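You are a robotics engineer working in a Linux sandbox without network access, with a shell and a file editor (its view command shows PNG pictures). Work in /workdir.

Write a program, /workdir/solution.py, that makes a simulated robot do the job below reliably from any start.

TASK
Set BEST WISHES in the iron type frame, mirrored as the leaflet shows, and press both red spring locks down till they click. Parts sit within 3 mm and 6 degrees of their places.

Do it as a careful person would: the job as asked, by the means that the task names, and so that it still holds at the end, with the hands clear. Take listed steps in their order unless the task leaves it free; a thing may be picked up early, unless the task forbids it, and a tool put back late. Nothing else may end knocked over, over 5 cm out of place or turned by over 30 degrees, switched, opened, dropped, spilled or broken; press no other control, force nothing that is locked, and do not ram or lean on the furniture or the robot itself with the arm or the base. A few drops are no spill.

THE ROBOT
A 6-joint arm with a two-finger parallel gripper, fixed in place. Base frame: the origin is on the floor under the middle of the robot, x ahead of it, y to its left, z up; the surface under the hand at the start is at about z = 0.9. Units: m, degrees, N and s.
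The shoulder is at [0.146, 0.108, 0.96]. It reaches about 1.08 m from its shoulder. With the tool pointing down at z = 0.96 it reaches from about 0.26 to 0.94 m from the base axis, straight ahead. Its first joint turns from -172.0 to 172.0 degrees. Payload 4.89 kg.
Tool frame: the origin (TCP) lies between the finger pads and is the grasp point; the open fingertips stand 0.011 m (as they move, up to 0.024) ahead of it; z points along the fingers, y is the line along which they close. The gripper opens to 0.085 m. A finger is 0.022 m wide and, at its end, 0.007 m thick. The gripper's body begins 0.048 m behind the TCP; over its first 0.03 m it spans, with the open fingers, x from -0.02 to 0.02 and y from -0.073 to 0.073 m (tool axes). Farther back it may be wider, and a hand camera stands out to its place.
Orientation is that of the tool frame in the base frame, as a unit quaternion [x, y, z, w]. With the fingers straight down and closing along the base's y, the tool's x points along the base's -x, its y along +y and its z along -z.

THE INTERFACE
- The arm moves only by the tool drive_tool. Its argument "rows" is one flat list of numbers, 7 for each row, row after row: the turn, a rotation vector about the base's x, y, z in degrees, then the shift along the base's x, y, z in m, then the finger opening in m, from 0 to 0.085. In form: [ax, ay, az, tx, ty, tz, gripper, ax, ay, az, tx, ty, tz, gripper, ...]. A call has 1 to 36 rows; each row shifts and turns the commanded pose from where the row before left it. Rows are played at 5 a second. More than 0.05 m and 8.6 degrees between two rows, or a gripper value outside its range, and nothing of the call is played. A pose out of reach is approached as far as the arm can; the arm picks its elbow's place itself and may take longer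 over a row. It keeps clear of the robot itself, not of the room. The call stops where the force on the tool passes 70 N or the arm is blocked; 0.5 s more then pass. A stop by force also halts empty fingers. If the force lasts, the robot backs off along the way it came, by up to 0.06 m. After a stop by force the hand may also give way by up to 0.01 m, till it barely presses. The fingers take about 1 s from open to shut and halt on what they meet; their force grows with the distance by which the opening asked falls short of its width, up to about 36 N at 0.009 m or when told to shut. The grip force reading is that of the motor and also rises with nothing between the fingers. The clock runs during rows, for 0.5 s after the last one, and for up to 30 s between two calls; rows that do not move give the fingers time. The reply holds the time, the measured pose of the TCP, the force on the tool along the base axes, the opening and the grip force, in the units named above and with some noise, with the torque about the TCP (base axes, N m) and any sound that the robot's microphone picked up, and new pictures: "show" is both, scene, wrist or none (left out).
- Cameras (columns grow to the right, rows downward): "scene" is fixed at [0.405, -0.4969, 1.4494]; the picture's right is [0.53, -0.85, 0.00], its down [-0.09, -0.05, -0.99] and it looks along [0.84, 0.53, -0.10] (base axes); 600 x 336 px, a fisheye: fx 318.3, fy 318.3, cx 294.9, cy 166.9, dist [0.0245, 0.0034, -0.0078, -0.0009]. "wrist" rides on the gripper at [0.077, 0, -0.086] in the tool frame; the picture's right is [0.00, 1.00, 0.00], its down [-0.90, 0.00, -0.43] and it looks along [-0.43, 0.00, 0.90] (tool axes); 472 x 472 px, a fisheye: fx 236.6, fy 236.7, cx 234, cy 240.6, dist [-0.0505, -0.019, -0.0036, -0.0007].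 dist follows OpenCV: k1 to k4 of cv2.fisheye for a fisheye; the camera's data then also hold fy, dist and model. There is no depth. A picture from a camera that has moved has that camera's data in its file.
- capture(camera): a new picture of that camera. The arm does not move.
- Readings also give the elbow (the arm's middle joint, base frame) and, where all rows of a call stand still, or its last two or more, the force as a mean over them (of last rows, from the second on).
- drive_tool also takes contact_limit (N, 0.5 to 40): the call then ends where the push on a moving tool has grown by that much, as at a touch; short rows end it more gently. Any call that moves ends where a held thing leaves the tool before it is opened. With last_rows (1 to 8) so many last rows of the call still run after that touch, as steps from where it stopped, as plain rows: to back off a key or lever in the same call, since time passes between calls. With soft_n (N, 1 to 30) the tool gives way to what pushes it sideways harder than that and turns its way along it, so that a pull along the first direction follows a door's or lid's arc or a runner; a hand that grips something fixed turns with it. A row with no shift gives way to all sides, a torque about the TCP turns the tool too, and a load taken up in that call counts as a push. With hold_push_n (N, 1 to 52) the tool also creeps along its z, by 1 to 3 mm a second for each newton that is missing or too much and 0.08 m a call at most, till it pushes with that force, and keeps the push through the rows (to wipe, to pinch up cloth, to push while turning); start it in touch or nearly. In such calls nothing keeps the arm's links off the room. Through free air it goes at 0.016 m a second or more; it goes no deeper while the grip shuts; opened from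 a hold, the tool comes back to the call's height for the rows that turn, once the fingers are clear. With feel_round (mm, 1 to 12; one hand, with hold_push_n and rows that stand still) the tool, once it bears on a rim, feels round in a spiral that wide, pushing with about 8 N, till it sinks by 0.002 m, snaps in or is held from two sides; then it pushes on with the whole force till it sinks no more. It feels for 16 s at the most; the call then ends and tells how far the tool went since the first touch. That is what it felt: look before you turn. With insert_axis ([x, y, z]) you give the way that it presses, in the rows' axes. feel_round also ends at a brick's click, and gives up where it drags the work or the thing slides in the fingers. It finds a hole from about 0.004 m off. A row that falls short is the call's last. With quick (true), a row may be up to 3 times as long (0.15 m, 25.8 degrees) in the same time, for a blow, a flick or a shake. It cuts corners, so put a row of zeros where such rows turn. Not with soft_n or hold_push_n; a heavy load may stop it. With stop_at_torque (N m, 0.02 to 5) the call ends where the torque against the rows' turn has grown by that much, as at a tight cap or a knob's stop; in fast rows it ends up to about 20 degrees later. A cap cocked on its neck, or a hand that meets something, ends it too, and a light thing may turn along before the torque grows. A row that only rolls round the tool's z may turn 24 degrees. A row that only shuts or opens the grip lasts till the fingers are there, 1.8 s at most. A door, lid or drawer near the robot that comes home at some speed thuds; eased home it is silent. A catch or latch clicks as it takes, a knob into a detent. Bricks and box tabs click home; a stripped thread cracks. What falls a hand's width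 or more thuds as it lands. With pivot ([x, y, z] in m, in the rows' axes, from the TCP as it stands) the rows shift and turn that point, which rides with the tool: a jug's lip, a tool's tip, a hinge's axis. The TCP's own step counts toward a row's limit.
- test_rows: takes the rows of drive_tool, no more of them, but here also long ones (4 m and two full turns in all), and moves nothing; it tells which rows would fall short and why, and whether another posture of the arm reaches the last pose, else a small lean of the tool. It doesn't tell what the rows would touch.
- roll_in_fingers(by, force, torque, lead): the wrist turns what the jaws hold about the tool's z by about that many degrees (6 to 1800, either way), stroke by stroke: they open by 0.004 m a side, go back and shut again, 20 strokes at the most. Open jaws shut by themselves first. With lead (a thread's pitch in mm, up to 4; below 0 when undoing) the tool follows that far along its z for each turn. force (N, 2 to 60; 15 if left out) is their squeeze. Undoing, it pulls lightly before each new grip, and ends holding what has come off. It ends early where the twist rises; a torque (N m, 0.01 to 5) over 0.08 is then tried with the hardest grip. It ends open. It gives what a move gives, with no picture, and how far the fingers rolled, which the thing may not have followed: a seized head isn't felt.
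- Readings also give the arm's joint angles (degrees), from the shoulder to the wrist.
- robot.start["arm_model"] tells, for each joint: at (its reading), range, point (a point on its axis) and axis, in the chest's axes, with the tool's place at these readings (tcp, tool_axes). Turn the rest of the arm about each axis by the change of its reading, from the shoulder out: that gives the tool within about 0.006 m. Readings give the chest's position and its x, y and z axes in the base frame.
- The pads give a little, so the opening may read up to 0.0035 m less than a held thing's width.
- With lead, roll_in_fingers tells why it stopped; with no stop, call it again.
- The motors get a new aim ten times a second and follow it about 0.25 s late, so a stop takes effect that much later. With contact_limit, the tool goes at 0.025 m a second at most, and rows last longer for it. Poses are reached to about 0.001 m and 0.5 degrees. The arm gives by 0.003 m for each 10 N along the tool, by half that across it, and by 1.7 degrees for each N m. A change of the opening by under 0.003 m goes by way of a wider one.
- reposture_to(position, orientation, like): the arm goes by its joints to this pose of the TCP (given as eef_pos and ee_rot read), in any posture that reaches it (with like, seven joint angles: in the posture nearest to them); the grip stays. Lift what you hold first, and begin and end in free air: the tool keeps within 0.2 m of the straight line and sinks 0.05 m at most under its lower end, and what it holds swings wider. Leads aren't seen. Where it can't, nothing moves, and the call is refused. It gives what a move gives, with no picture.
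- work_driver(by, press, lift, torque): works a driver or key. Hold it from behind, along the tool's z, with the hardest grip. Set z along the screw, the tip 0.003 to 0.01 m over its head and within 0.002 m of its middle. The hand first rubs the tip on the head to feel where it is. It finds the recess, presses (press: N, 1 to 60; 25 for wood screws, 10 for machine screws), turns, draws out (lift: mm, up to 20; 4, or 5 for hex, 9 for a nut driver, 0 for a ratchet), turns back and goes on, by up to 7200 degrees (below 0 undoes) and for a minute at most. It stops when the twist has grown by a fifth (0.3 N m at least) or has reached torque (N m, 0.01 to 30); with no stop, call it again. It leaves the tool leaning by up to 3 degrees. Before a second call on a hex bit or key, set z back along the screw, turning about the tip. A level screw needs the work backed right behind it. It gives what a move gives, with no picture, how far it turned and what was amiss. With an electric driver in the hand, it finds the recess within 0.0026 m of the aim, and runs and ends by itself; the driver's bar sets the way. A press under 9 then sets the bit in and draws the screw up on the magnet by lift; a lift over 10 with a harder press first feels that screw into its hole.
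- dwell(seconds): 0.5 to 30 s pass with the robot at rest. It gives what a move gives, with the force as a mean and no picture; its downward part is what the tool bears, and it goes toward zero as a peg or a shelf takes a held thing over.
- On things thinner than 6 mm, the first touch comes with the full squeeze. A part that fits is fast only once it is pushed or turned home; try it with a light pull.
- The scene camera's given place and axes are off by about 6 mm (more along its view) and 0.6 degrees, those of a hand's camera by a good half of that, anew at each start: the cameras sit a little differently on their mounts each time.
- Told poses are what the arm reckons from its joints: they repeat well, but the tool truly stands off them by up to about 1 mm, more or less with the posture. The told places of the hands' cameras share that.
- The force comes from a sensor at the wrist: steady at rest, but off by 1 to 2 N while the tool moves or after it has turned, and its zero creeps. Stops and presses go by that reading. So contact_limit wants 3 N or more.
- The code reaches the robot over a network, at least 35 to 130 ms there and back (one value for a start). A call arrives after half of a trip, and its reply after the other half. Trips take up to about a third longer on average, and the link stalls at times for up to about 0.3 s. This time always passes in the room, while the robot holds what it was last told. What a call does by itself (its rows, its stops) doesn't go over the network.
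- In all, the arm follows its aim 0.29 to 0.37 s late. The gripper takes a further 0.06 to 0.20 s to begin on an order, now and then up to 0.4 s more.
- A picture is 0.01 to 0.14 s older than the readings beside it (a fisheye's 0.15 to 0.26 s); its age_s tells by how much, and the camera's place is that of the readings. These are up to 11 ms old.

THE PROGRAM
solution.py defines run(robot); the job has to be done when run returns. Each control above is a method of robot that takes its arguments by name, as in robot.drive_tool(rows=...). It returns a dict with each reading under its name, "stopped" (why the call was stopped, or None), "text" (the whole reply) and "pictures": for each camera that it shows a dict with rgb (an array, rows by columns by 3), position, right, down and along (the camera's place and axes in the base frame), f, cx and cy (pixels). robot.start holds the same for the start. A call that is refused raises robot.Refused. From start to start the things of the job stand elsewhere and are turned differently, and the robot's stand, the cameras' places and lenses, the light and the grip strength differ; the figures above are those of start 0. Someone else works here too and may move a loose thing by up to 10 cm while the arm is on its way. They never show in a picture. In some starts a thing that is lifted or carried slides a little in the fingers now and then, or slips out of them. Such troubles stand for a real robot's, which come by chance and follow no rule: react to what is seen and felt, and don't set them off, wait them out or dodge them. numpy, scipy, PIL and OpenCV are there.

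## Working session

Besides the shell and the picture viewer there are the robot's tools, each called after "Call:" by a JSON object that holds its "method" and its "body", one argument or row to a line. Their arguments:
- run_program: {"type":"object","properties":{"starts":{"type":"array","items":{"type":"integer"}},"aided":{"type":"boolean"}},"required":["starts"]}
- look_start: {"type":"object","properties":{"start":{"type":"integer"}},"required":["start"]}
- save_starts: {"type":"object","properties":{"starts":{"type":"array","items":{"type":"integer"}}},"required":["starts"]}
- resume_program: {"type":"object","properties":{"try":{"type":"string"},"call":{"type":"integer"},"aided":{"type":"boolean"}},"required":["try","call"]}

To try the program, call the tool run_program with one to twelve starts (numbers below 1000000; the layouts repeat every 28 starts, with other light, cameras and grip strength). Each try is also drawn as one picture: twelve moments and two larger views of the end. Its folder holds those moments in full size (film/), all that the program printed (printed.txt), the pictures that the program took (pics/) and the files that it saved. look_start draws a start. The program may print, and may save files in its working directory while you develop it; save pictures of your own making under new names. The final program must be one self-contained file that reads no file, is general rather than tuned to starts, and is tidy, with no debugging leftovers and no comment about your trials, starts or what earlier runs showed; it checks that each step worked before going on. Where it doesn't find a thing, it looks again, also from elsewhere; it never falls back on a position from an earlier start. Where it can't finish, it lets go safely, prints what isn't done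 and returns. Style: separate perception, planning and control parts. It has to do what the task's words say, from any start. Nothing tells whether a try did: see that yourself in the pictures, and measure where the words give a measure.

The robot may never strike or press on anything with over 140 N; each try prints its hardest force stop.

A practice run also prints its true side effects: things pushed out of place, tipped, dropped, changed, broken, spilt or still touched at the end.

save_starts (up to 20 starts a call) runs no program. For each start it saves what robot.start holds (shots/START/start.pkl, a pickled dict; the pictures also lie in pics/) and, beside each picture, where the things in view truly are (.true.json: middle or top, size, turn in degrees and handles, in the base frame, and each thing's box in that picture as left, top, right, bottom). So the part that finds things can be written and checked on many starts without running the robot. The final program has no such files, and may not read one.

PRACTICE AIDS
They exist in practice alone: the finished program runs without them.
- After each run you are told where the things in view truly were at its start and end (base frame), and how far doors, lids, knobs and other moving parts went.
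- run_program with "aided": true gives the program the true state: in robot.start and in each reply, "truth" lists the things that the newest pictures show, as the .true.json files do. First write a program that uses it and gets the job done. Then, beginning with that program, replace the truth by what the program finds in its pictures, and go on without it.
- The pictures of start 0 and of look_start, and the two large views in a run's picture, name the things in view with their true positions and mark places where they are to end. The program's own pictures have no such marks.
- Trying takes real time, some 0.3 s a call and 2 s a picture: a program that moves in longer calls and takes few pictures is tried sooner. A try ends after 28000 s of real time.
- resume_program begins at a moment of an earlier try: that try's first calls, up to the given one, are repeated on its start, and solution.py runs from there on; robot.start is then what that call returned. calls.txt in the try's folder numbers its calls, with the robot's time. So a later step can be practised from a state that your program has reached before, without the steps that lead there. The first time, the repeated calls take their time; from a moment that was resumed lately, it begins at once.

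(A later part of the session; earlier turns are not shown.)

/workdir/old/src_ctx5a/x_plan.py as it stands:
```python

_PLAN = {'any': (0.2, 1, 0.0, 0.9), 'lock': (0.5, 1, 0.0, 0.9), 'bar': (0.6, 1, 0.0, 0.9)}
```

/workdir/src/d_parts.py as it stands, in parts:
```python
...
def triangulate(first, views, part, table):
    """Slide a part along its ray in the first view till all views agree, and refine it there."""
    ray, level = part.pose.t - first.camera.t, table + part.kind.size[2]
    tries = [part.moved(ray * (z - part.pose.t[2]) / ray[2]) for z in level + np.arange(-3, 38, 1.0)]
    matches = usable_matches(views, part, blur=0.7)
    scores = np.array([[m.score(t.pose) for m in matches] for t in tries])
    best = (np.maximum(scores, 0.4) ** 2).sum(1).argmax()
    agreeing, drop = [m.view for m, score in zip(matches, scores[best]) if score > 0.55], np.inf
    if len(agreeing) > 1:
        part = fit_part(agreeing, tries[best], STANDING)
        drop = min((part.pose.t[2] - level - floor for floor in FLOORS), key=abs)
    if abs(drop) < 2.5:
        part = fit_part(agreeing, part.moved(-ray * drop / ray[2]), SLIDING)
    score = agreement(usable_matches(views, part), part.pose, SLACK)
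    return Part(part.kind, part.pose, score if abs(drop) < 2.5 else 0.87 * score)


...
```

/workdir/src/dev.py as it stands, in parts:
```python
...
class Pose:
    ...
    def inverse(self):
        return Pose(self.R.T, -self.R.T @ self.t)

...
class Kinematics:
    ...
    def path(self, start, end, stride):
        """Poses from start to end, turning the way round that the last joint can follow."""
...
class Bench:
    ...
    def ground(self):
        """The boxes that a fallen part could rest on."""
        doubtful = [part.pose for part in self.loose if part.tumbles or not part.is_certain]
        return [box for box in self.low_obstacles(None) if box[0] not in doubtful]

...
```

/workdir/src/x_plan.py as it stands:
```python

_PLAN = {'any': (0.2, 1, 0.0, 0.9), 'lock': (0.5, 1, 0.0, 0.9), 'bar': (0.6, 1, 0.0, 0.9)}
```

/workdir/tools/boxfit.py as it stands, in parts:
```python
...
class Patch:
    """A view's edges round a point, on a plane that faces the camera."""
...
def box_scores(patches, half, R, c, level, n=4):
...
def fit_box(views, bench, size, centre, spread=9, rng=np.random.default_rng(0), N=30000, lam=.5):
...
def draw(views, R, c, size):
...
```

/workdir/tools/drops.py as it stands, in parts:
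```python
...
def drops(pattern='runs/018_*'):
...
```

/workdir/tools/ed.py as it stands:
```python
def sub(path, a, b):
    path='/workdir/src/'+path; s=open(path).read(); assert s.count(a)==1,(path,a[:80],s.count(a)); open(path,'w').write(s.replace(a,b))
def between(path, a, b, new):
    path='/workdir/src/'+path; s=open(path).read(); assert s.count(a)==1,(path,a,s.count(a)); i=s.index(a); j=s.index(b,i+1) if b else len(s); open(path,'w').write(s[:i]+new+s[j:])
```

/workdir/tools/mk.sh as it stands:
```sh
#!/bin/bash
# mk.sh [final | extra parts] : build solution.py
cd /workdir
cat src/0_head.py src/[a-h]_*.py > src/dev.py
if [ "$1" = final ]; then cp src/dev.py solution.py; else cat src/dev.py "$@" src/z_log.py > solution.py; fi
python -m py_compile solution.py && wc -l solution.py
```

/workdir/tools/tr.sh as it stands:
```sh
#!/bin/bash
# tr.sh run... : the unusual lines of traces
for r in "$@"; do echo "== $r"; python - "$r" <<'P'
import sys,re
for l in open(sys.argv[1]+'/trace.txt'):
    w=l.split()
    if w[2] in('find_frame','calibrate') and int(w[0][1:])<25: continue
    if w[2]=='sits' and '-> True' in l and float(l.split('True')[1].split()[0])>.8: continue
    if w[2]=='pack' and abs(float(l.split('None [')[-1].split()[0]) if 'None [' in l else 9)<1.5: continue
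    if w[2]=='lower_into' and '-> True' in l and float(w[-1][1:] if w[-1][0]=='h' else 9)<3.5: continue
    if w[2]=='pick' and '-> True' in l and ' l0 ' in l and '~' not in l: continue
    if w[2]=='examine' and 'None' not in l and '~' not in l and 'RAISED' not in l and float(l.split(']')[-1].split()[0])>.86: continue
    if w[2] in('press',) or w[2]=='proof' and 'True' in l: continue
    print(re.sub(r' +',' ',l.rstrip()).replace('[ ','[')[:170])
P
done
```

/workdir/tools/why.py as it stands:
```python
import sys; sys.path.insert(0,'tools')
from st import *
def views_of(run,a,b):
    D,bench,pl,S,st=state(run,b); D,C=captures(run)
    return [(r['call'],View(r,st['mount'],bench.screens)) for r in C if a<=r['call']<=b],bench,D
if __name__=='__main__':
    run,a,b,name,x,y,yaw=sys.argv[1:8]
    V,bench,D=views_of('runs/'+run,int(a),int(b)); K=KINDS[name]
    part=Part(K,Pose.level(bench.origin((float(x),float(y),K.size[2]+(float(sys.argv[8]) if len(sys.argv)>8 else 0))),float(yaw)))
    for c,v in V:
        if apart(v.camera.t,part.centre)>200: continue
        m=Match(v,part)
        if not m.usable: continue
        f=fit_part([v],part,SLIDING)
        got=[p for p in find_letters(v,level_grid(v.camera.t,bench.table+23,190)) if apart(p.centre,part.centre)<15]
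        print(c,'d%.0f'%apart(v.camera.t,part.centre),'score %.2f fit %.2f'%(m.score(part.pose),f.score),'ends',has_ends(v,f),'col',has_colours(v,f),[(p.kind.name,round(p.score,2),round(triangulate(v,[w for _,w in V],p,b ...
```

```bash
cd /workdir && cat tools/drops.py tools/cases.py tools/boxfit.py | head -150; cat tools/st.py
```

```text
import sys,re; sys.path.insert(0,'tools')
from st import *
def drops(pattern='runs/018_*'):
    for run in sorted(glob.glob(pattern)):
        D,C=captures(run); N=dict(D['notes'])
        for l in open(run+'/trace.txt'):
            if ' DROP ' not in l: continue
            w=l.replace('[',' ').replace(']',' ').replace(',',' ').split(); c0,c1,c2=map(int,w[3:6]); kind=KINDS[kname(w[6].replace('_',' '))]
            _,b,pl,S,st=state(run,c2) if 0 else (0,None,0,0,N[max(k for k in N if k<=c2)])
            b=Bench(); b.table=st['table']; b.frame=Pose(*st['frame']); b.origin=Pose(*st['origin']); b.leaflet=Pose(*st['leaflet'])
            c=b.origin(np.array(w[7:10],float)); T={}
            for r in C:
                if c0<r['call']<=c2:
                    for t in r.get('truth',[]):
                        if kname(t['name']): T[tuple(t['centre'])]=t
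            b.loose=[part_at(KINDS[kname(t['name'])],turn(UP*t['yaw']),1000*np.array(t['centre']),.9) for t in T.values() if apart(1000*np.array(t['centre']),c)>5]
            V=lambda a,z:[View(r,st['mount'],b.screens) for r in C if a<r['call']<=z]
            yield dict(run=run[-7:],call=c1,kind=kind,c=c,yaw=float(w[10]),tilt=float(w[11]),top=1000*float(w[-1])-900,b=b,far=V(c0,c1),near=V(c1,c2))
import sys; sys.path.insert(0,'tools')
from why import *
def cases(run):
    """after each slip: the views up to the end of the first close look, the state, and the truth of the lost part"""
    D,C=captures(run); L=D['log']; out=[]
    for i,(n,kw,r) in enumerate(L):
        if 'left the tool' not in str(r.get('stopped')): continue
        caps=[c for c in C if i+1<c['call']<=i+25]
        st=[s for j,s in D['notes'] if j<=i][-1]; here=tool_pose(r).t
        odd=[t for c in caps[:5] for t in c.get('truth',[]) if kname(t['name']) and apart(1000*np.array(t['centre']),here)<110]
        before=[t for c in C if c['call']<=i for t in c.get('truth',[])]
        new=[t for t in odd if not any(b['name']==t['name'] and np.linalg.norm(np.subtract(b['centre'],t['centre']))<.004 for b in before)]
        if new: out.append((i+1,new[0],caps))
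    return out
if __name__=='__main__':
    for run in sys.argv[1:]:
        for c,t,caps in cases(run):
            D,b,pl,S,st=state(run,c+3); print(run[5:],c,kname(t['name']),b.origin.inverse()(1000*np.array(t['centre'])).round(),t.get('tilt'),t.get('foot_top_z'),len(caps))
import sys; sys.path.insert(0,'tools')
from cases import *
from drops import drops

class Patch:
    """A view's edges round a point, on a plane that faces the camera."""
    CELL, REACH = 0.5, 45
    def __init__(self, view, centre):
        self.eye = view.camera.t
        sight = unit(centre - self.eye); side = unit(np.cross(sight, (1, 0.01, 0)))
        self.axes = np.float32([side, np.cross(sight, side), sight]); self.range = np.linalg.norm(centre - self.eye)
        grid = centre + level_grid((0, 0), 0, self.REACH, self.CELL) @ self.axes
        clear = cv2.erode(np.float32(view.shows(grid)), np.ones((7, 7)))
        light, warmth = np.log(np.maximum(view.sample("light", grid), 4)), view.sample("warmth", grid)
        red = view.sample("redness", grid)
        slopes = np.array([np.gradient(cv2.GaussianBlur(f, (0, 0), 1.2), self.CELL) for f in (light, 1.5 * warmth, 2 * red)])
        maps = []
        for a in np.radians(np.arange(0, 180, 15)):
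            along, normal = (np.linalg.norm(np.tensordot(d, slopes, (0, 1)), axis=0) for d in ((np.cos(a), np.sin(a)), (-np.sin(a), np.cos(a))))
            s = np.maximum(normal - 1.5 * along, 0); maps.append(np.float32(s / (s + 0.05)))
        maps = np.array(maps)
        woodish = np.float32(np.clip((warmth - 0.1) / 0.15, 0, 1) * np.clip((view.wood_redness + 0.16 - red) / 0.06, 0, 1))
        rough = np.linalg.norm(slopes, axis=(0, 1)); plain = np.float32(woodish * 0.08 / (cv2.GaussianBlur(rough, (0, 0), 1.5) + 0.08))
        self.clear = clear
        self.levels = [np.array([ndimage.gaussian_filter(ndimage.maximum_filter(maps, (1, k, k)), (0, b, b)) * clear + 0.2 * (1 - clear)][0]) for k, b in ((5, 2.5), (3, 1.2), (1, 0.5))]
        self.plain = plain * clear + 0.4 * (1 - clear)
    def cells(self, points):
        local = (points - np.float32(self.eye)) @ self.axes.T
        return local[..., :2] * (self.range / self.CELL / local[..., 2:]) + self.REACH / self.CELL

SIGNS = lattice((-1, 1), (-1, 1), (-1, 1))
EDGES = np.array([(i, j) for i, j in itertools.combinations(range(8), 2) if abs(SIGNS[i] - SIGNS[j]).sum() == 2])
NORMALS = np.r_[np.eye(3), -np.eye(3)]
FACES = np.array([np.flatnonzero(SIGNS @ n > 0) for n in NORMALS])
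BORDERS = np.float32([[set(e) <= set(f) for e in EDGES] for f in FACES])
SPREAD = np.float32([np.kron((1 - u, u), (1 - v, v)) for u in (.22, .5, .78) for v in (.22, .5, .78)])

def box_scores(patches, half, R, c, level, n=4):
    corners = np.float32(c[:, None] + (SIGNS * half) @ R.transpose(0, 2, 1))
    steps = np.float32((np.arange(n) + .5) / n)
    tot, wsum, ftot, fsum = 0, 1e-6, 0, 1e-6
    for p in patches:
        u = np.clip(p.cells(corners), 0, len(p.plain) - 1.01) + .5
        eye = np.einsum('nij,ni->nj', R, p.eye - c)
        facing = np.maximum((eye @ NORMALS.T - np.r_[half, half]) / p.range, 0)
        a, d = u[:, EDGES[:, 0]], u[:, EDGES[:, 1]] - u[:, EDGES[:, 0]]
        w = np.minimum(facing @ BORDERS * 4, 1) * np.hypot(d[..., 0], d[..., 1])
        k = np.round(np.arctan2(d[..., 1], d[..., 0]) * 12 / np.pi).astype(int) % 12
        q = (a[:, :, None] + steps[:, None] * d[:, :, None]).astype(int)
        e = p.levels[level][k[..., None], q[..., 0], q[..., 1]].mean(-1)
        tot, wsum = tot + (e * w).sum(1), wsum + w.sum(1)
        q = (SPREAD @ u[:, FACES]).astype(int)
        ftot, fsum = ftot + p.plain[q[..., 0], q[..., 1]].mean(-1) * facing, fsum + facing
    faces = ftot / fsum; worst = np.where(fsum > .3, faces, 9).argmin(1)
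    keep = np.arange(6) != worst[:, None]
    return tot / wsum, (ftot * keep).sum(1) / (fsum * keep).sum(1)

def height_map(bench, centre, reach=60):
    g = level_grid(centre, bench.table, reach); H = g[..., 2].copy()
    for pose, low, high in bench.low_obstacles(None):
        l = pose.inverse()(g); inside = np.all((l[..., :2] > np.add(low[:2], 1.5)) & (l[..., :2] < np.subtract(high[:2], 1.5)), -1)
        H[inside] = np.maximum(H[inside], pose((0, 0, high[2]))[2])
    return g[0, 0], H

def fit_box(views, bench, size, centre, spread=9, rng=np.random.default_rng(0), N=30000, lam=.5):
    patches = [p for p in (Patch(v, centre) for v in views) if p.clear[70:110, 70:110].mean() > .6]
    half = size / 2; org, H = height_map(bench, centre); skin = box_points(-half, half, 12)
    def score(R, c, level):
        P = c[:, None] + skin @ R.transpose(0, 2, 1); ij = np.clip(np.round(P[..., :2] - org[:2]).astype(int), 0, len(H) - 1)
        sunk = (H[ij[..., 0], ij[..., 1]] - P[..., 2]).max(1)
        e, f = box_scores(patches, half, R, c, level, 3 + level * 2)
        return e + lam * f - .03 * np.maximum(sunk - (3 - level), 0), e, f
    R = Rotation.random(N, rng).as_matrix(); c = centre + rng.normal(0, 1, (N, 3)) * [spread, spread, spread * .6]
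    s = score(R, c, 0)[0]
    for keep, m, step, level in ((400, 20, 2.2, 0), (200, 25, 1.6, 0), (100, 30, 1.2, 1), (40, 50, .8, 1), (20, 60, .5, 2), (8, 100, .3, 2), (3, 150, .15, 2)):
        i = np.argsort(-s)[:keep]; R, c = np.repeat(R[i], m, 0), np.repeat(c[i], m, 0)
        z = rng.normal(0, step * .6, (len(c), 6)); z[::m] = 0
        R, c = Rotation.from_rotvec(z[:, 3:] / 10).as_matrix() @ R, c + z[:, :3]
        s, e, f = score(R, c, level); i = s.reshape(keep, m).argmax(1) + m * np.arange(keep); R, c, s, e, f = R[i], c[i], s[i], e[i], f[i]
    i = s.argmax(); return R[i], c[i], s[i], e[i], f[i], len(patches)

def draw(views, R, c, size):
    ims = []
    for v in views:
        u0 = v.project(c); im = cv2.resize(cv2.getRectSubPix(v.rgb, (70, 70), tuple(map(float, u0))), None, fx=2.4, fy=2.4, interpolation=cv2.INTER_CUBIC)
        im = np.ascontiguousarray(np.clip(im * 200 / np.percentile(im, 97), 0, 255)[..., ::-1].astype(np.uint8))
        u = (v.project(c + (SIGNS * size / 2) @ R.T) - u0 + 35) * 2.4
        for a, b in EDGES: cv2.line(im, tuple(u[a].astype(int).tolist()), tuple(u[b].astype(int).tolist()), (0, 255, 0), 1)
        ims.append(im)
    return np.hstack(ims)

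def samples(runs):
    for run in runs:
        for c, t, caps in cases(run):
            K = KINDS[kname(t['name'])]
            if K is BAR or len(caps) < 11: continue
            D, b, pl, S, st = state(run, c + 3)
            yield run[5:] + ':%d' % c, K, 1000 * np.array(t['centre']), t.get('tilt'), b, [View(r, st['mount'], b.screens) for r in caps[-6:]]
    for d in drops():
        if d['kind'] is not BAR and len(d['near']) >= 6 and d['tilt'] % 90 > 3: yield d['run'] + ':%d' % d['call'], d['kind'], d['c'], d['tilt'], d['b'], d['near'][-6:]
if __name__ == '__main__':
    rows = []; rng = np.random.default_rng(1)
    for name, K, c0, tilt, b, V in samples(sys.argv[1:]):
        size = K.size - UP * K.relief * K.lettered; t = time.time()
        R, c, s, e, f, n = fit_box(V, b, size, c0 + rng.normal(0, 5, 3))
        print(name, K.name, tilt, 'err', (c - c0).round(1), 'tilts', np.degrees(np.arccos(abs(R[2]))).round(), 's %.2f e %.2f f %.2f' % (s, e, f), n, '%.1fs' % (time.time() - t))
        rows.append(draw(V, R, c, size))
    cv2.imwrite('v/a.png', np.vstack(rows[:8]))
import sys; sys.path.insert(0,'tools')
from ds import *
KINDS={**LETTERS,'lock':LOCK,'bar':BAR}
def state(run,call=None):
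    D=pickle.load(open(run+'/log.pkl','rb')); st=[s for i,s in D['notes'] if call is None or i<=call][-1]
    b=Bench(); b.table=st['table']; b.frame=Pose(*st['frame']); b.origin=Pose(*st['origin']); b.leaflet=Pose(*st['leaflet'])
    b.loose=[Part(KINDS[n],Pose(R,t),s) for n,R,t,s in st['loose']]; S=b.slots; b.seated=[S[i] for i in st['seated']]
    return D,b,Planner(Kinematics(D['start']),b),S,st
```

```bash
cd /workdir && cat > tools/miss1.py <<'E'
import sys; sys.path.insert(0,'tools')
from fall import *
from boxfit import draw
for d in drops('runs/018_start16'):
    if d['call']!=297: continue
    K,c0,b,far,near=d['kind'],d['c'],d['b'],d['far'][:5],d['near'][-6:]
    print(K.name,b.origin.inverse()(c0),d['tilt'],len(far),len(near))
    bf,s=fit_box(far,K,c0,b.table,b.ground()); print(s,bf.t-c0)
    bn,s=fit_box(near,K,c0,b.table,b.ground()); print(s,bn.t-c0)
    P=[Patch(v,K,c0) for v in near]
    for p in P: print([box_scores([p],bf.R[None],bf.t[None],k).round(2) for k in range(3)])
    cv2.imwrite('v/a.png',np.vstack([draw(near,bf.R,bf.t,K.body),draw(near,bn.R,bn.t,K.body),draw(far+far[:1],bf.R,bf.t,K.body)]))
E
python tools/miss1.py
```

```text
E [  78.00 -107.70    6.10] 90.0 4 6
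0.8711180792370042 [-0.64 -0.01  0.30]
0.5037436884072491 [ 1.13  5.65 20.10]
[array([0.90]), array([0.90]), array([0.87])]
[array([0.37]), array([0.33]), array([0.29])]
[array([0.47]), array([0.43]), array([0.39])]
[array([0.49]), array([0.44]), array([0.38])]
[array([0.44]), array([0.38]), array([0.33])]
[array([0.44]), array([0.40]), array([0.35])]Traceback (most recent call last):
  File "/workdir/tools/miss1.py", line 12, in <module>
    cv2.imwrite('v/a.png',np.vstack([draw(near,bf.R,bf.t,K.body),draw(near,bn.R,bn.t,K.body),draw(far+far[:1],bf.R,bf.t,K.body)]))
                          ~~~~~~~~~^^^^^^^^^^^^^^^^^^^^^^^^^^^^^^^^^^^^^^^^^^^^^^^^^^^^^^^^^^^^^^^^^^^^^^^^^^^^^^^^^^^^^^^^^^^^^^
    return _nx.concatenate(arrs, 0, dtype=dtype, casting=casting)
           ~~~~~~~~~~~~~~~^^^^^^^^^^^^^^^^^^^^^^^^^^^^^^^^^^^^^^^
ValueError: all the input array dimensions except for the concatenation axis must match exactly, but along dimension 1, the array at index 0 has size 1008 and the array at index 2 has size 840
```

```bash
cd /workdir && sed -i 's/draw(far+far\[:1\]/draw(far+far[:2]/' tools/miss1.py && python tools/miss1.py >/dev/null && grep -n "DROP" runs/018_start16/trace.txt | head -20
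```

```text
7:c89 t158 DROP 69 77 89 spacing_bar [226.1  56.8  13.6] 148.0 89 [0.112, 0.012, 0.015] [0.904, 0.924]
11:c120 t210 DROP 100 108 120 spring_lock [-186.4  -70.5   10.6] -135.0 90 [0.014, 0.021, 0.021] [0.904, 0.918]
15:c151 t260 DROP 131 139 151 spring_lock [177.9   3.1  10.6] -133.0 90 [0.014, 0.021, 0.021] [0.904, 0.918]
19:c182 t315 DROP 162 170 182 letter_w_block [ 173.5 -114.3   14.1] -107.0 90 [0.022, 0.021, 0.023] [0.904, 0.925]
23:c214 t377 DROP 194 202 214 letter_i_block [ 125.4 -131.2   10.6] -135.0 44 [0.008, 0.021, 0.023] [0.9, 0.922]
27:c246 t444 DROP 225 233 246 letter_s_block [239.3 -98.1  10.6] 165.0 90 [0.014, 0.021, 0.023] [0.904, 0.918]
31:c278 t504 DROP 258 266 278 diamond_block [162.3 -33.6  14.1] -118.0 90 [0.015, 0.021, 0.023] [0.904, 0.925]
35:c310 t559 DROP 289 297 310 letter_e_block [  78.  -107.7    6.1] 33.0 90 [0.013, 0.021, 0.023] [0.9, 0.913]
39:c341 t613 DROP 321 329 341 letter_e_block [-123.3  -21.8   11.1] 46.0 90 [0.013, 0.021, 0.023] [0.9, 0.923]
43:c373 t676 DROP 352 360 373 letter_o_block [ -95.9 -113.1    7.1] -50.0 90 [0.016, 0.021, 0.023] [0.9, 0.915]
```

View /workdir/v/a.png

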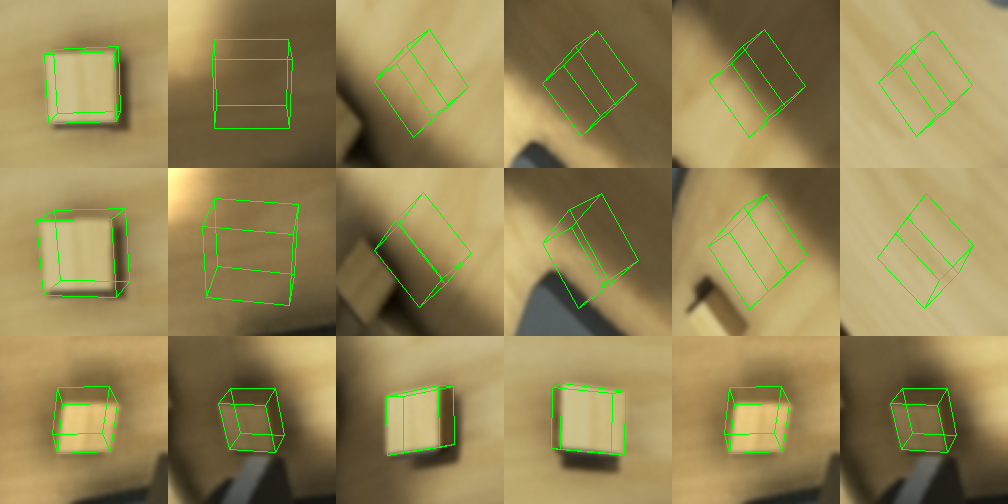

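```bash
cd /workdir && python - <<'E'
import sys; sys.path.insert(0,'tools')
from ed import *
sub('d_parts.py','if score > 0.55\n','if score > 0.65\n')
E
tools/mk.sh
```

```text
1962 solution.py
```

Call:
{"method": "run_program", "body": {
  "starts": [0,1,4,16],
  "aided": true
}}

```text
start 0: the program ran to its end; ended at 686 s after 425 calls; force stops 0; side effects: none; picture: runs/027_start0/film.png
truly, at the start (base frame, m): spacing bar middle [0.636, -0.085, 0.907], turned -144.0 degrees; diamond block middle [0.963, -0.014, 0.916], turned 128.0 degrees; letter t block middle [0.829, -0.213, 0.912], turned 101.0 degrees; letter s block middle [0.877, -0.18, 0.912], turned 128.0 degrees; letter e block middle [0.536, -0.377, 0.912], turned 140.0 degrees; letter b block middle [0.728, -0.002, 0.912], turned 77.0 degrees; diamond block middle [0.482, -0.361, 0.912], turned 60.0 degrees; letter s block middle [0.901, 0.131, 0.912], turned -94.0 degrees; letter e block middle [0.559, -0.357, 0.906], turned -140.0 degrees; letter h block middle [0.906, -0.059, 0.916], turned -129.0 degrees; letter s block middle [0.441, -0.169, 0.912], turned -171.0 degrees; letter i block middle [0.697, -0.361, 0.912], turned -32.0 degrees; letter w block middle [0.79, 0.147, 0.912], turned -140.0 degrees; spring lock middle [0.76, 0.107, 0.91], turned -55.0 degrees; spring lock middle [0.804, -0.258, 0.91], turned 115.0 degrees; letter o block middle [0.549, -0.244, 0.916], turned -148.0 degrees
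truly, at the end (base frame, m): spacing bar middle [0.754, -0.145, 0.92], turned -135.0 degrees; diamond block middle [0.745, -0.177, 0.925], turned -135.0 degrees; letter t block middle [0.786, -0.137, 0.925], turned -135.0 degrees; letter s block middle [0.773, -0.102, 0.925], turned -135.0 degrees; letter e block middle [0.766, -0.156, 0.925], turned -135.0 degrees; letter b block middle [0.756, -0.166, 0.925], turned -134.0 degrees; diamond block middle [0.796, -0.126, 0.925], turned -135.0 degrees; letter s block middle [0.742, -0.132, 0.925], turned 45.0 degrees; letter e block middle [0.763, -0.112, 0.925], turned -135.0 degrees; letter h block middle [0.753, -0.122, 0.925], turned 45.0 degrees; letter s block middle [0.776, -0.147, 0.925], turned 45.0 degrees; letter i block middle [0.735, -0.14, 0.925], turned -135.0 degrees; letter w block middle [0.724, -0.151, 0.925], turned -135.0 degrees; spring lock middle [0.734, -0.188, 0.924], turned -134.0 degrees; spring lock middle [0.71, -0.164, 0.924], turned 44.0 degrees; iron type frame middle [0.753, -0.145, 0.911], turned -135.0 degrees
The type is set and both locks have clicked.

start 1: the program ran to its end; ended at 716 s after 429 calls; force stops 0; side effects: none; picture: runs/027_start1/film.png
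truly, at the start (base frame, m): spacing bar middle [0.853, -0.061, 0.907], turned -49.0 degrees; diamond block middle [0.734, -0.197, 0.912], turned -46.0 degrees; letter t block middle [0.267, -0.252, 0.907], turned -14.0 degrees; letter s block middle [0.676, -0.226, 0.912], turned -10.0 degrees; letter e block middle [0.417, -0.443, 0.912], turned 155.0 degrees; letter b block middle [0.521, -0.044, 0.912], turned 59.0 degrees; diamond block middle [0.444, -0.048, 0.912], turned 102.0 degrees; letter s block middle [0.608, 0.03, 0.916], turned -79.0 degrees; letter e block middle [0.345, -0.392, 0.912], turned -64.0 degrees; letter h block middle [0.467, -0.154, 0.912], turned 117.0 degrees; letter s block middle [0.477, -0.297, 0.916], turned 169.0 degrees; letter i block middle [0.465, -0.48, 0.912], turned 166.0 degrees; letter w block middle [0.699, -0.072, 0.916], turned 131.0 degrees; spring lock middle [0.387, -0.088, 0.91], turned -32.0 degrees; spring lock middle [0.436, -0.106, 0.91], turned -124.0 degrees; type tray middle [0.641, 0.007, 0.905], turned -133.0 degrees
truly, at the end (base frame, m): spacing bar middle [0.577, -0.18, 0.92], turned 45.0 degrees; diamond block middle [0.569, -0.212, 0.925], turned 45.0 degrees; letter t block middle [0.609, -0.172, 0.925], turned -135.0 degrees; letter s block middle [0.596, -0.137, 0.925], turned 45.0 degrees; letter e block middle [0.589, -0.191, 0.925], turned -135.0 degrees; letter b block middle [0.579, -0.201, 0.925], turned -135.0 degrees; diamond block middle [0.619, -0.161, 0.925], turned -135.0 degrees; letter s block middle [0.599, -0.182, 0.925], turned 45.0 degrees; letter e block middle [0.586, -0.146, 0.925], turned -135.0 degrees; letter h block middle [0.576, -0.156, 0.925], turned -135.0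 degrees; letter s block middle [0.565, -0.167, 0.925], turned -135.0 degrees; letter i block middle [0.557, -0.175, 0.925], turned -135.0 degrees; letter w block middle [0.547, -0.186, 0.925], turned -135.0 degrees; spring lock middle [0.533, -0.199, 0.924], turned 45.0 degrees; spring lock middle [0.557, -0.223, 0.924], turned -134.0 degrees; iron type frame middle [0.576, -0.18, 0.911], turned -135.0 degrees
The type is set and both locks have clicked.

start 4: the program ran to its end; ended at 1027 s after 556 calls; force stops 0; side effects: none; picture: runs/027_start4/film.png
truly, at the start (base frame, m): spacing bar middle [0.609, -0.053, 0.907], turned -137.0 degrees; diamond block middle [0.898, -0.049, 0.916], turned -46.0 degrees; letter t block middle [0.496, -0.018, 0.912], turned -52.0 degrees; letter s block middle [0.863, -0.14, 0.912], turned -96.0 degrees; letter e block middle [0.517, -0.144, 0.916], turned 34.0 degrees; letter b block middle [0.778, 0.229, 0.912], turned 91.0 degrees; diamond block middle [0.569, -0.018, 0.912], turned 161.0 degrees; letter e block middle [0.609, -0.3, 0.916], turned 162.0 degrees; letter h block middle [1.0, -0.059, 0.912], turned 89.0 degrees; letter s block middle [0.594, 0.013, 0.912], turned -126.0 degrees; letter i block middle [0.427, -0.135, 0.912], turned -49.0 degrees; letter w block middle [1.025, -0.01, 0.912], turned -4.0 degrees; spring lock middle [0.718, 0.022, 0.91], turned 163.0 degrees; spring lock middle [0.515, -0.055, 0.91], turned 10.0 degrees; letter o block middle [0.505, -0.248, 0.916], turned -147.0 degrees; type tray middle [0.543, -0.253, 0.905], turned -141.0 degrees
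truly, at the end (base frame, m): spacing bar middle [0.718, -0.109, 0.92], turned -135.0 degrees; diamond block middle [0.761, -0.09, 0.925], turned 45.0 degrees; letter t block middle [0.75, -0.101, 0.925], turned -135.0 degrees; letter s block middle [0.737, -0.066, 0.925], turned 45.0 degrees; letter e block middle [0.73, -0.121, 0.925], turned -135.0 degrees; letter b block middle [0.721, -0.13, 0.925], turned -135.0 degrees; diamond block middle [0.71, -0.141, 0.925], turned -135.0 degrees; letter s block middle [0.707, -0.097, 0.925], turned -135.0 degrees; letter e block middle [0.728, -0.076, 0.925], turned -135.0 degrees; letter h block middle [0.717, -0.086, 0.925], turned -135.0 degrees; letter s block middle [0.74, -0.111, 0.925], turned 45.0 degrees; letter i block middle [0.699, -0.104, 0.925], turned 45.0 degrees; letter w block middle [0.688, -0.115, 0.925], turned -135.0 degrees; spring lock middle [0.699, -0.153, 0.924], turned -135.0 degrees; spring lock middle [0.675, -0.128, 0.924], turned 45.0 degrees; iron type frame middle [0.718, -0.109, 0.911], turned -135.0 degrees
The type is set and both locks have clicked.

start 16: the program ran to its end; ended at 552 s after 362 calls; force stops 0; side effects: none; picture: runs/027_start16/film.png
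truly, at the start (base frame, m): spacing bar middle [0.56, -0.184, 0.907], turned 143.0 degrees; diamond block middle [0.633, -0.077, 0.912], turned 6.0 degrees; letter t block middle [0.615, -0.435, 0.916], turned -77.0 degrees; letter s block middle [0.573, -0.114, 0.912], turned 138.0 degrees; letter e block middle [0.566, -0.252, 0.912], turned 98.0 degrees; letter b block middle [0.767, -0.353, 0.912], turned -10.0 degrees; diamond block middle [0.791, -0.314, 0.912], turned 120.0 degrees; letter s block middle [0.782, -0.167, 0.916], turned 35.0 degrees; letter e block middle [0.49, -0.562, 0.912], turned -161.0 degrees; letter h block middle [0.61, -0.156, 0.912], turned -51.0 degrees; letter s block middle [0.649, -0.129, 0.912], turned 148.0 degrees; letter i block middle [0.729, -0.379, 0.912], turned 29.0 degrees; letter w block middle [0.702, -0.047, 0.912], turned 4.0 degrees; spring lock middle [0.499, -0.225, 0.91], turned 59.0 degrees; spring lock middle [0.386, -0.292, 0.91], turned 177.0 degrees; iron type frame middle [0.682, -0.286, 0.911], turned -135.0 degrees
truly, at the end (base frame, m): spacing bar middle [0.683, -0.286, 0.92], turned -135.0 degrees; diamond block middle [0.725, -0.267, 0.925], turned -135.0 degrees; letter t block middle [0.715, -0.278, 0.925], turned -135.0 degrees; letter s block middle [0.705, -0.288, 0.925], turned -135.0 degrees; letter e block middle [0.695, -0.298, 0.925], turned -135.0 degrees; letter b block middle [0.685, -0.308, 0.925], turned -135.0 degrees; diamond block middle [0.675, -0.318, 0.925], turned -135.0 degrees; letter s block middle [0.702, -0.243, 0.925], turned -135.0 degrees; letter e block middle [0.692, -0.252, 0.925], turned -135.0 degrees; letter h block middle [0.682, -0.263, 0.925], turned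 45.0 degrees; letter s block middle [0.671, -0.273, 0.925], turned -135.0 degrees; letter i block middle [0.664, -0.281, 0.925], turned -135.0 degrees; letter w block middle [0.653, -0.292, 0.925], turned -135.0 degrees; spring lock middle [0.663, -0.329, 0.924], turned 45.0 degrees; spring lock middle [0.639, -0.305, 0.924], turned -135.0 degrees; iron type frame middle [0.683, -0.286, 0.911], turned -135.0 degrees
The type is set and both locks have clicked.
```

```bash
cd /workdir && tools/tr.sh runs/027_* | head -90; tools/mk.sh src/x_plan.py
```

```text
== runs/027_start0
c73 t142 examine_all_round E~[285.8 12.3 6.2] 0.00 . -> E~[286. 11.3 7.2] 0.00 fit 0.93
c73 t142 examine E~[285.8 12.3 6.2] 0.00 -44.7 -> E~[286. 11.3 7.2] 0.00
c73 t142 take_stock . -> None E~[286. 11.3 7.2] 0.00 | **BEEHILOSSSTWbll cpu112
c195 t328 pick G(*[-240.7 56.5 15.5] 0.93 h-7 l-15 w15) -> True w15.1
c200 t336 put_down [-55.3 -120. 35.7] -> *[-59.8 -120. 11.6] 0.93
c253 t424 examine_all_round E~[286. 11.3 7.2] 0.00 . -> E~[286.8 11.4 6.8] 0.77 fit 0.94
c253 t424 examine E~[286. 11.3 7.2] 0.00 -139.4 -> E~[286.8 11.4 6.8] 0.77 cpu3
c257 t434 pick G(E~[286.8 11.4 6.8] 0.77 h-6 l-50 w21) -> True w21.3
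c262 t443 put_down [-98.7 -120. 26.7] -> E[-79. -120. 11.7] 0.77
c274 t466 examine_all_round E[-77.7 -119.9 11.5] 0.94 . -> E[-77.7 -119.9 11.5] 0.94 fit 0.74
c413 t670 ! snap None [49. 16.7 57.7]
c418 t677 ! snap stopped in row 14: the force on the tool changed b [49.2 -16.7 57.7]
== runs/027_start1
c73 t148 examine_all_round T~[269.5 -166.8 7.2] 0.00 . -> T~[269.9 -168. 7.3] 0.97 fit 0.96
c73 t148 examine T~[269.5 -166.8 7.2] 0.00 -45.1 -> T~[269.9 -168. 7.3] 0.97 cpu3
c73 t148 take_stock . -> None T~[269.9 -168. 7.3] 0.97 | **BEEHILOSSSTWbll cpu122
c96 t193 examine *[0.2 -187.3 11.5] 0.96 -78.3 -> None
c106 t204 search_round * . -> None T~[269.9 -168. 7.3] 0.97 | **BEEHILOSSSTWll cpu6
c137 t267 examine_all_round T~[269.9 -168. 7.3] 0.97 . -> T~[269.8 -168.4 7.5] 0.95 fit 0.96
c137 t267 examine T~[269.9 -168. 7.3] 0.97 75.2 -> T~[269.8 -168.4 7.5] 0.95
c141 t276 pick G(T~[269.8 -168.4 7.5] 0.95 h-60 l0 w21) -> True w20.8
c146 t285 put_down [-20. -200. 27.7] -> T~[-19.6 -200. 7.4] 0.95
c159 t310 examine_all_round T~[-19.6 -200. 7.4] 0.95 . -> T~[-19.3 -200.4 7.5] 0.87 fit 0.93
c159 t310 examine T~[-19.6 -200. 7.4] 0.95 -134.9 -> T~[-19.3 -200.4 7.5] 0.87
c163 t320 pick G(T~[-19.3 -200.4 7.5] 0.87 h-0 l-50 w21) -> True w20.8
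c168 t330 put_down [-18. -120. 26.7] -> T[0.3 -120. 11.3] 0.87
c348 t592 pack I[9.9 -16.9 24.5] 0.00 -> None [-1.5 -0.3 2.3]
c417 t699 ! snap stopped in row 14: the force on the tool changed b [48.6 16.8 57.8]
c422 t706 ! snap stopped in row 14: the force on the tool changed b [49.2 -17.2 57.9]
== runs/027_start16
c58 t81 take_stock . -> None | **BEEHILOSSSTWbll cpu25
c350 t534 ! snap None [48.5 16.8 57.4]
c355 t542 ! snap stopped in row 14: the force on the tool changed b [49.7 -17.3 57.8]
== runs/027_start4
c77 t171 examine_all_round S~[-284.9 -66.9 7.5] 0.00 . -> S~[-286.5 -66.8 7.4] 0.92 fit 0.97 cpu3
c77 t171 examine S~[-284.9 -66.9 7.5] 0.00 -45.1 -> S~[-286.5 -66.8 7.4] 0.92 cpu4
c77 t171 take_stock . -> None S~[-286.5 -66.8 7.4] 0.92 | **BEEHILOSSSTWbll cpu116
c112 t224 sits *[-43.5 16.9 24.5] 0.00 . -> True 0.79 [-0.1 0.3] 0.5
c135 t257 examine S[-81.3 124.5 11.5] 0.94 85.2 -> None
c145 t268 search_round S . -> None S~[-286.5 -66.8 7.4] 0.92 | *BEEHILOSSSWll cpu7
c265 t473 pick G(H[-235. 164.2 11.5] 0.94 h-112 l-30 w26) -> True w25.7
c270 t482 put_down [-20. -134.6 32.8] -> H[-20. -120.1 11.5] 0.94
c302 t547 examine_all_round S~[-286.5 -66.8 7.4] 0.92 . -> S~[-287.1 -67. 7.4] 0.94 fit 0.96
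c302 t547 examine S~[-286.5 -66.8 7.4] 0.92 -128.6 -> S~[-287.1 -67. 7.4] 0.94 cpu3
c306 t557 pick G(S~[-287.1 -67. 7.4] 0.94 h7 l0 w21) -> True w21.1
c311 t566 put_down [60. -120. 27.2] -> S~[59.8 -120. 7.4] 0.94
c324 t598 examine_all_round S~[59.8 -120. 7.4] 0.94 . -> S~[60.7 -120.6 7.4] 0.00 fit 0.93
c324 t598 examine S~[59.8 -120. 7.4] 0.94 45.1 -> S~[60.7 -120.6 7.4] 0.00
c329 t617 pick G(S~[60.7 -120.6 7.4] 0.00 h-91 l-50 w21) -> True w23.0
c334 t628 put_down [78.3 -120. 26.7] -> S[60.4 -120. 11.9] 0.00
c338 t633 examine S[60.4 -120. 11.9] 0.00 45.1 -> None
c410 t768 examine_all_round S~~[60.6 -120.8 10.3] 0.00 . -> S~[60.2 -120.4 11. ] 0.87 fit 0.91
c410 t768 examine S~~[60.6 -120.8 10.3] 0.00 -45.0 -> S~[60.2 -120.4 11. ] 0.87 cpu3
c410 t768 search_all S . -> None S~[60.2 -120.4 11. ] 0.87 | ILOSWll cpu145
c422 t796 examine_all_round S~[60.2 -120.4 11. ] 0.87 . -> S~[60.3 -120.4 10.7] 0.87 fit 0.92
c422 t796 examine S~[60.2 -120.4 11. ] 0.87 -44.8 -> S~[60.3 -120.4 10.7] 0.87 cpu3
c426 t809 pick G(S~[60.3 -120.4 10.7] 0.87 h91 l-50 w14) -> True w14.0
c431 t819 put_down [60. -134.8 26.9] -> S[60. -119.4 11.8] 0.87
c475 t904 pick G(W[-287.6 147.2 11.5] 0.93 h131 l28 w21) -> True w20.7
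c480 t914 put_down [68.3 -120. 33.6] -> W[60.3 -120. 11.5] 0.93
c544 t1010 ! snap stopped in row 14: the force on the tool changed b [48.8 16.4 57.8]
c549 t1017 ! snap stopped in row 13: the force on the tool changed b [49.8 -16.9 57.8]
1964 solution.py
```

Call:
{"method": "run_program", "body": {
  "starts": [7,8,9,2],
  "aided": true
}}

```text
start 7: the program ran to its end; ended at 826 s after 490 calls; force stops 0; side effects: none; picture: runs/028_start7/film.png
truly, at the start (base frame, m): spacing bar middle [0.631, -0.089, 0.907], turned 18.0 degrees; diamond block middle [0.554, -0.055, 0.912], turned -101.0 degrees; letter t block middle [0.406, -0.313, 0.912], turned 163.0 degrees; letter s block middle [0.689, 0.086, 0.912], turned 157.0 degrees; letter e block middle [0.627, -0.367, 0.916], turned -179.0 degrees; letter b block middle [0.823, -0.266, 0.912], turned -138.0 degrees; diamond block middle [0.739, -0.32, 0.912], turned 159.0 degrees; letter s block middle [0.847, -0.207, 0.912], turned 11.0 degrees; letter e block middle [0.605, -0.391, 0.916], turned -134.0 degrees; letter h block middle [0.862, 0.099, 0.912], turned -117.0 degrees; letter s block middle [0.541, -0.428, 0.912], turned 35.0 degrees; letter i block middle [0.704, -0.355, 0.912], turned 9.0 degrees; letter w block middle [0.595, -0.032, 0.912], turned -105.0 degrees; spring lock middle [0.762, 0.133, 0.91], turned -72.0 degrees; spring lock middle [0.466, -0.152, 0.91], turned 177.0 degrees; letter o block middle [0.528, -0.302, 0.916], turned -141.0 degrees
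truly, at the end (base frame, m): spacing bar middle [0.718, -0.18, 0.92], turned 45.0 degrees; diamond block middle [0.71, -0.212, 0.925], turned -135.0 degrees; letter t block middle [0.75, -0.172, 0.925], turned -135.0 degrees; letter s block middle [0.707, -0.167, 0.925], turned -135.0 degrees; letter e block middle [0.731, -0.191, 0.925], turned -135.0 degrees; letter b block middle [0.721, -0.201, 0.925], turned -135.0 degrees; diamond block middle [0.761, -0.161, 0.925], turned -135.0 degrees; letter s block middle [0.74, -0.182, 0.925], turned -135.0 degrees; letter e block middle [0.728, -0.146, 0.925], turned -135.0 degrees; letter h block middle [0.717, -0.156, 0.925], turned 45.0 degrees; letter s block middle [0.737, -0.137, 0.925], turned -135.0 degrees; letter i block middle [0.699, -0.175, 0.925], turned -135.0 degrees; letter w block middle [0.688, -0.186, 0.925], turned -135.0 degrees; spring lock middle [0.699, -0.223, 0.924], turned -135.0 degrees; spring lock middle [0.675, -0.199, 0.924], turned -135.0 degrees; iron type frame middle [0.718, -0.18, 0.911], turned -135.0 degrees
The type is set and both locks have clicked.

start 8: the program ran to its end; ended at 1287 s after 526 calls; force stops 0; side effects: none; picture: runs/028_start8/film.png
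truly, at the start (base frame, m): spacing bar middle [0.439, -0.121, 0.907], turned -40.0 degrees; diamond block middle [0.644, 0.137, 0.912], turned 98.0 degrees; letter t block middle [0.494, -0.102, 0.912], turned 31.0 degrees; letter s block middle [0.569, 0.037, 0.912], turned -48.0 degrees; letter e block middle [0.289, -0.208, 0.912], turned 90.0 degrees; letter b block middle [0.724, -0.011, 0.916], turned -4.0 degrees; diamond block middle [0.416, -0.411, 0.912], turned -86.0 degrees; letter s block middle [0.586, 0.111, 0.912], turned 119.0 degrees; letter e block middle [0.345, -0.152, 0.912], turned 63.0 degrees; letter h block middle [0.424, -0.052, 0.912], turned 139.0 degrees; letter s block middle [0.698, -0.255, 0.912], turned 133.0 degrees; letter i block middle [0.524, 0.028, 0.912], turned 113.0 degrees; letter w block middle [0.761, -0.05, 0.916], turned -84.0 degrees; spring lock middle [0.575, -0.03, 0.91], turned 105.0 degrees; spring lock middle [0.668, 0.192, 0.91], turned -176.0 degrees; letter o block middle [0.422, -0.267, 0.916], turned -141.0 degrees
truly, at the end (base frame, m): spacing bar middle [0.504, -0.037, 0.907], turned -45.0 degrees; diamond block middle [0.644, 0.137, 0.912], turned 98.0 degrees; letter t block middle [0.493, -0.1, 0.912], turned 27.0 degrees; letter s block middle [0.569, 0.037, 0.912], turned -48.0 degrees; letter e block middle [0.289, -0.208, 0.912], turned 90.0 degrees; letter b block middle [0.724, -0.011, 0.916], turned -4.0 degrees; diamond block middle [0.416, -0.411, 0.912], turned -86.0 degrees; letter s block middle [0.586, 0.111, 0.912], turned 119.0 degrees; letter e block middle [0.345, -0.152, 0.912], turned 63.0 degrees; letter h block middle [0.424, -0.052, 0.912], turned 139.0 degrees;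 letter s block middle [0.698, -0.255, 0.912], turned 133.0 degrees; letter i block middle [0.524, 0.028, 0.912], turned 113.0 degrees; letter w block middle [0.761, -0.05, 0.916], turned -84.0 degrees; spring lock middle [0.575, -0.03, 0.91], turned 105.0 degrees; spring lock middle [0.668, 0.192, 0.91], turned -176.0 degrees; iron type frame middle [0.612, -0.145, 0.911], turned -135.0 degrees
Stopped: Failure('a part would not go into its place')
Not done: set bar, set *, set T, set S, set E, set B, set *, set S, set E, set H, set S, set I, set W, set lock, set lock, click a lock, click a lock

start 9: the program ran to its end; ended at 1013 s after 578 calls; force stops 0; side effects: none; picture: runs/028_start9/film.png
truly, at the start (base frame, m): spacing bar middle [0.678, 0.072, 0.907], turned -145.0 degrees; diamond block middle [0.987, 0.012, 0.912], turned -33.0 degrees; letter t block middle [0.628, -0.212, 0.916], turned -59.0 degrees; letter s block middle [0.828, 0.273, 0.912], turned -163.0 degrees; letter e block middle [0.548, -0.291, 0.912], turned 177.0 degrees; letter b block middle [0.628, 0.002, 0.912], turned 129.0 degrees; diamond block middle [0.499, 0.025, 0.912], turned -70.0 degrees; letter s block middle [0.604, 0.068, 0.912], turned 166.0 degrees; letter e block middle [0.424, -0.218, 0.912], turned -152.0 degrees; letter h block middle [0.71, 0.184, 0.916], turned 75.0 degrees; letter s block middle [0.488, -0.026, 0.912], turned 115.0 degrees; letter i block middle [0.385, -0.162, 0.912], turned -6.0 degrees; letter w block middle [0.861, -0.07, 0.912], turned -131.0 degrees; spring lock middle [0.797, -0.135, 0.91], turned -59.0 degrees; spring lock middle [0.653, 0.142, 0.91], turned -70.0 degrees; type tray middle [0.8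, 0.155, 0.905], turned -132.0 degrees
truly, at the end (base frame, m): spacing bar middle [0.718, -0.039, 0.92], turned -135.0 degrees; diamond block middle [0.71, -0.071, 0.925], turned 45.0 degrees; letter t block middle [0.75, -0.031, 0.925], turned -135.0 degrees; letter s block middle [0.74, -0.041, 0.925], turned 45.0 degrees; letter e block middle [0.731, -0.05, 0.925], turned -135.0 degrees; letter b block middle [0.721, -0.06, 0.925], turned -135.0 degrees; diamond block middle [0.761, -0.02, 0.925], turned 45.0 degrees; letter s block middle [0.737, 0.004, 0.925], turned -135.0 degrees; letter e block middle [0.728, -0.005, 0.925], turned -135.0 degrees; letter h block middle [0.718, -0.016, 0.925], turned -135.0 degrees; letter s block middle [0.707, -0.026, 0.925], turned -135.0 degrees; letter i block middle [0.699, -0.034, 0.925], turned 45.0 degrees; letter w block middle [0.688, -0.044, 0.925], turned -135.0 degrees; spring lock middle [0.699, -0.082, 0.924], turned -134.0 degrees; spring lock middle [0.675, -0.058, 0.924], turned -135.0 degrees; iron type frame middle [0.718, -0.039, 0.911], turned -135.0 degrees
The type is set and both locks have clicked.

start 2: the program ran to its end; ended at 824 s after 501 calls; force stops 0; side effects: none; picture: runs/028_start2/film.png
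truly, at the start (base frame, m): spacing bar middle [0.388, -0.135, 0.907], turned 48.0 degrees; diamond block middle [0.869, -0.071, 0.912], turned 122.0 degrees; letter t block middle [0.578, 0.016, 0.912], turned 57.0 degrees; letter s block middle [0.756, -0.007, 0.916], turned -141.0 degrees; letter e block middle [0.661, -0.281, 0.912], turned 129.0 degrees; letter b block middle [0.851, 0.095, 0.912], turned 178.0 degrees; diamond block middle [0.8, -0.114, 0.912], turned 4.0 degrees; letter s block middle [0.602, 0.094, 0.912], turned 3.0 degrees; letter e block middle [0.636, 0.027, 0.912], turned -70.0 degrees; letter h block middle [0.733, 0.104, 0.916], turned -179.0 degrees; letter s block middle [0.578, -0.242, 0.916], turned -42.0 degrees; letter i block middle [0.713, -0.193, 0.912], turned 8.0 degrees; letter w block middle [0.435, -0.032, 0.912], turned 19.0 degrees; spring lock middle [0.56, 0.07, 0.91], turned -147.0 degrees; spring lock middle [0.542, -0.044, 0.91], turned 142.0 degrees; letter o block middle [0.48, -0.25, 0.916], turned -140.0 degrees
truly, at the end (base frame, m): spacing bar middle [0.647, -0.11, 0.92], turned 45.0 degrees; diamond block middle [0.69, -0.091, 0.925], turned -135.0 degrees; letter t block middle [0.679, -0.101, 0.925], turned -135.0 degrees; letter s block middle [0.67, -0.111, 0.925], turned 45.0 degrees; letter e block middle [0.657, -0.076, 0.925], turned -135.0 degrees; letter b block middle [0.65, -0.131, 0.925], turned -134.0 degrees; diamond block middle [0.639, -0.141, 0.925], turned -135.0 degrees; letter s block middle [0.636, -0.097, 0.925], turned 45.0 degrees; letter e block middle [0.66, -0.121, 0.925], turned -135.0 degrees; letter h block middle [0.646, -0.086, 0.925], turned 45.0 degrees; letter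 s block middle [0.667, -0.067, 0.925], turned 45.0 degrees; letter i block middle [0.628, -0.105, 0.925], turned -135.0 degrees; letter w block middle [0.618, -0.115, 0.925], turned -135.0 degrees; spring lock middle [0.628, -0.153, 0.924], turned -135.0 degrees; spring lock middle [0.604, -0.128, 0.924], turned -135.0 degrees; iron type frame middle [0.647, -0.109, 0.911], turned -135.0 degrees
The type is set and both locks have clicked.
```

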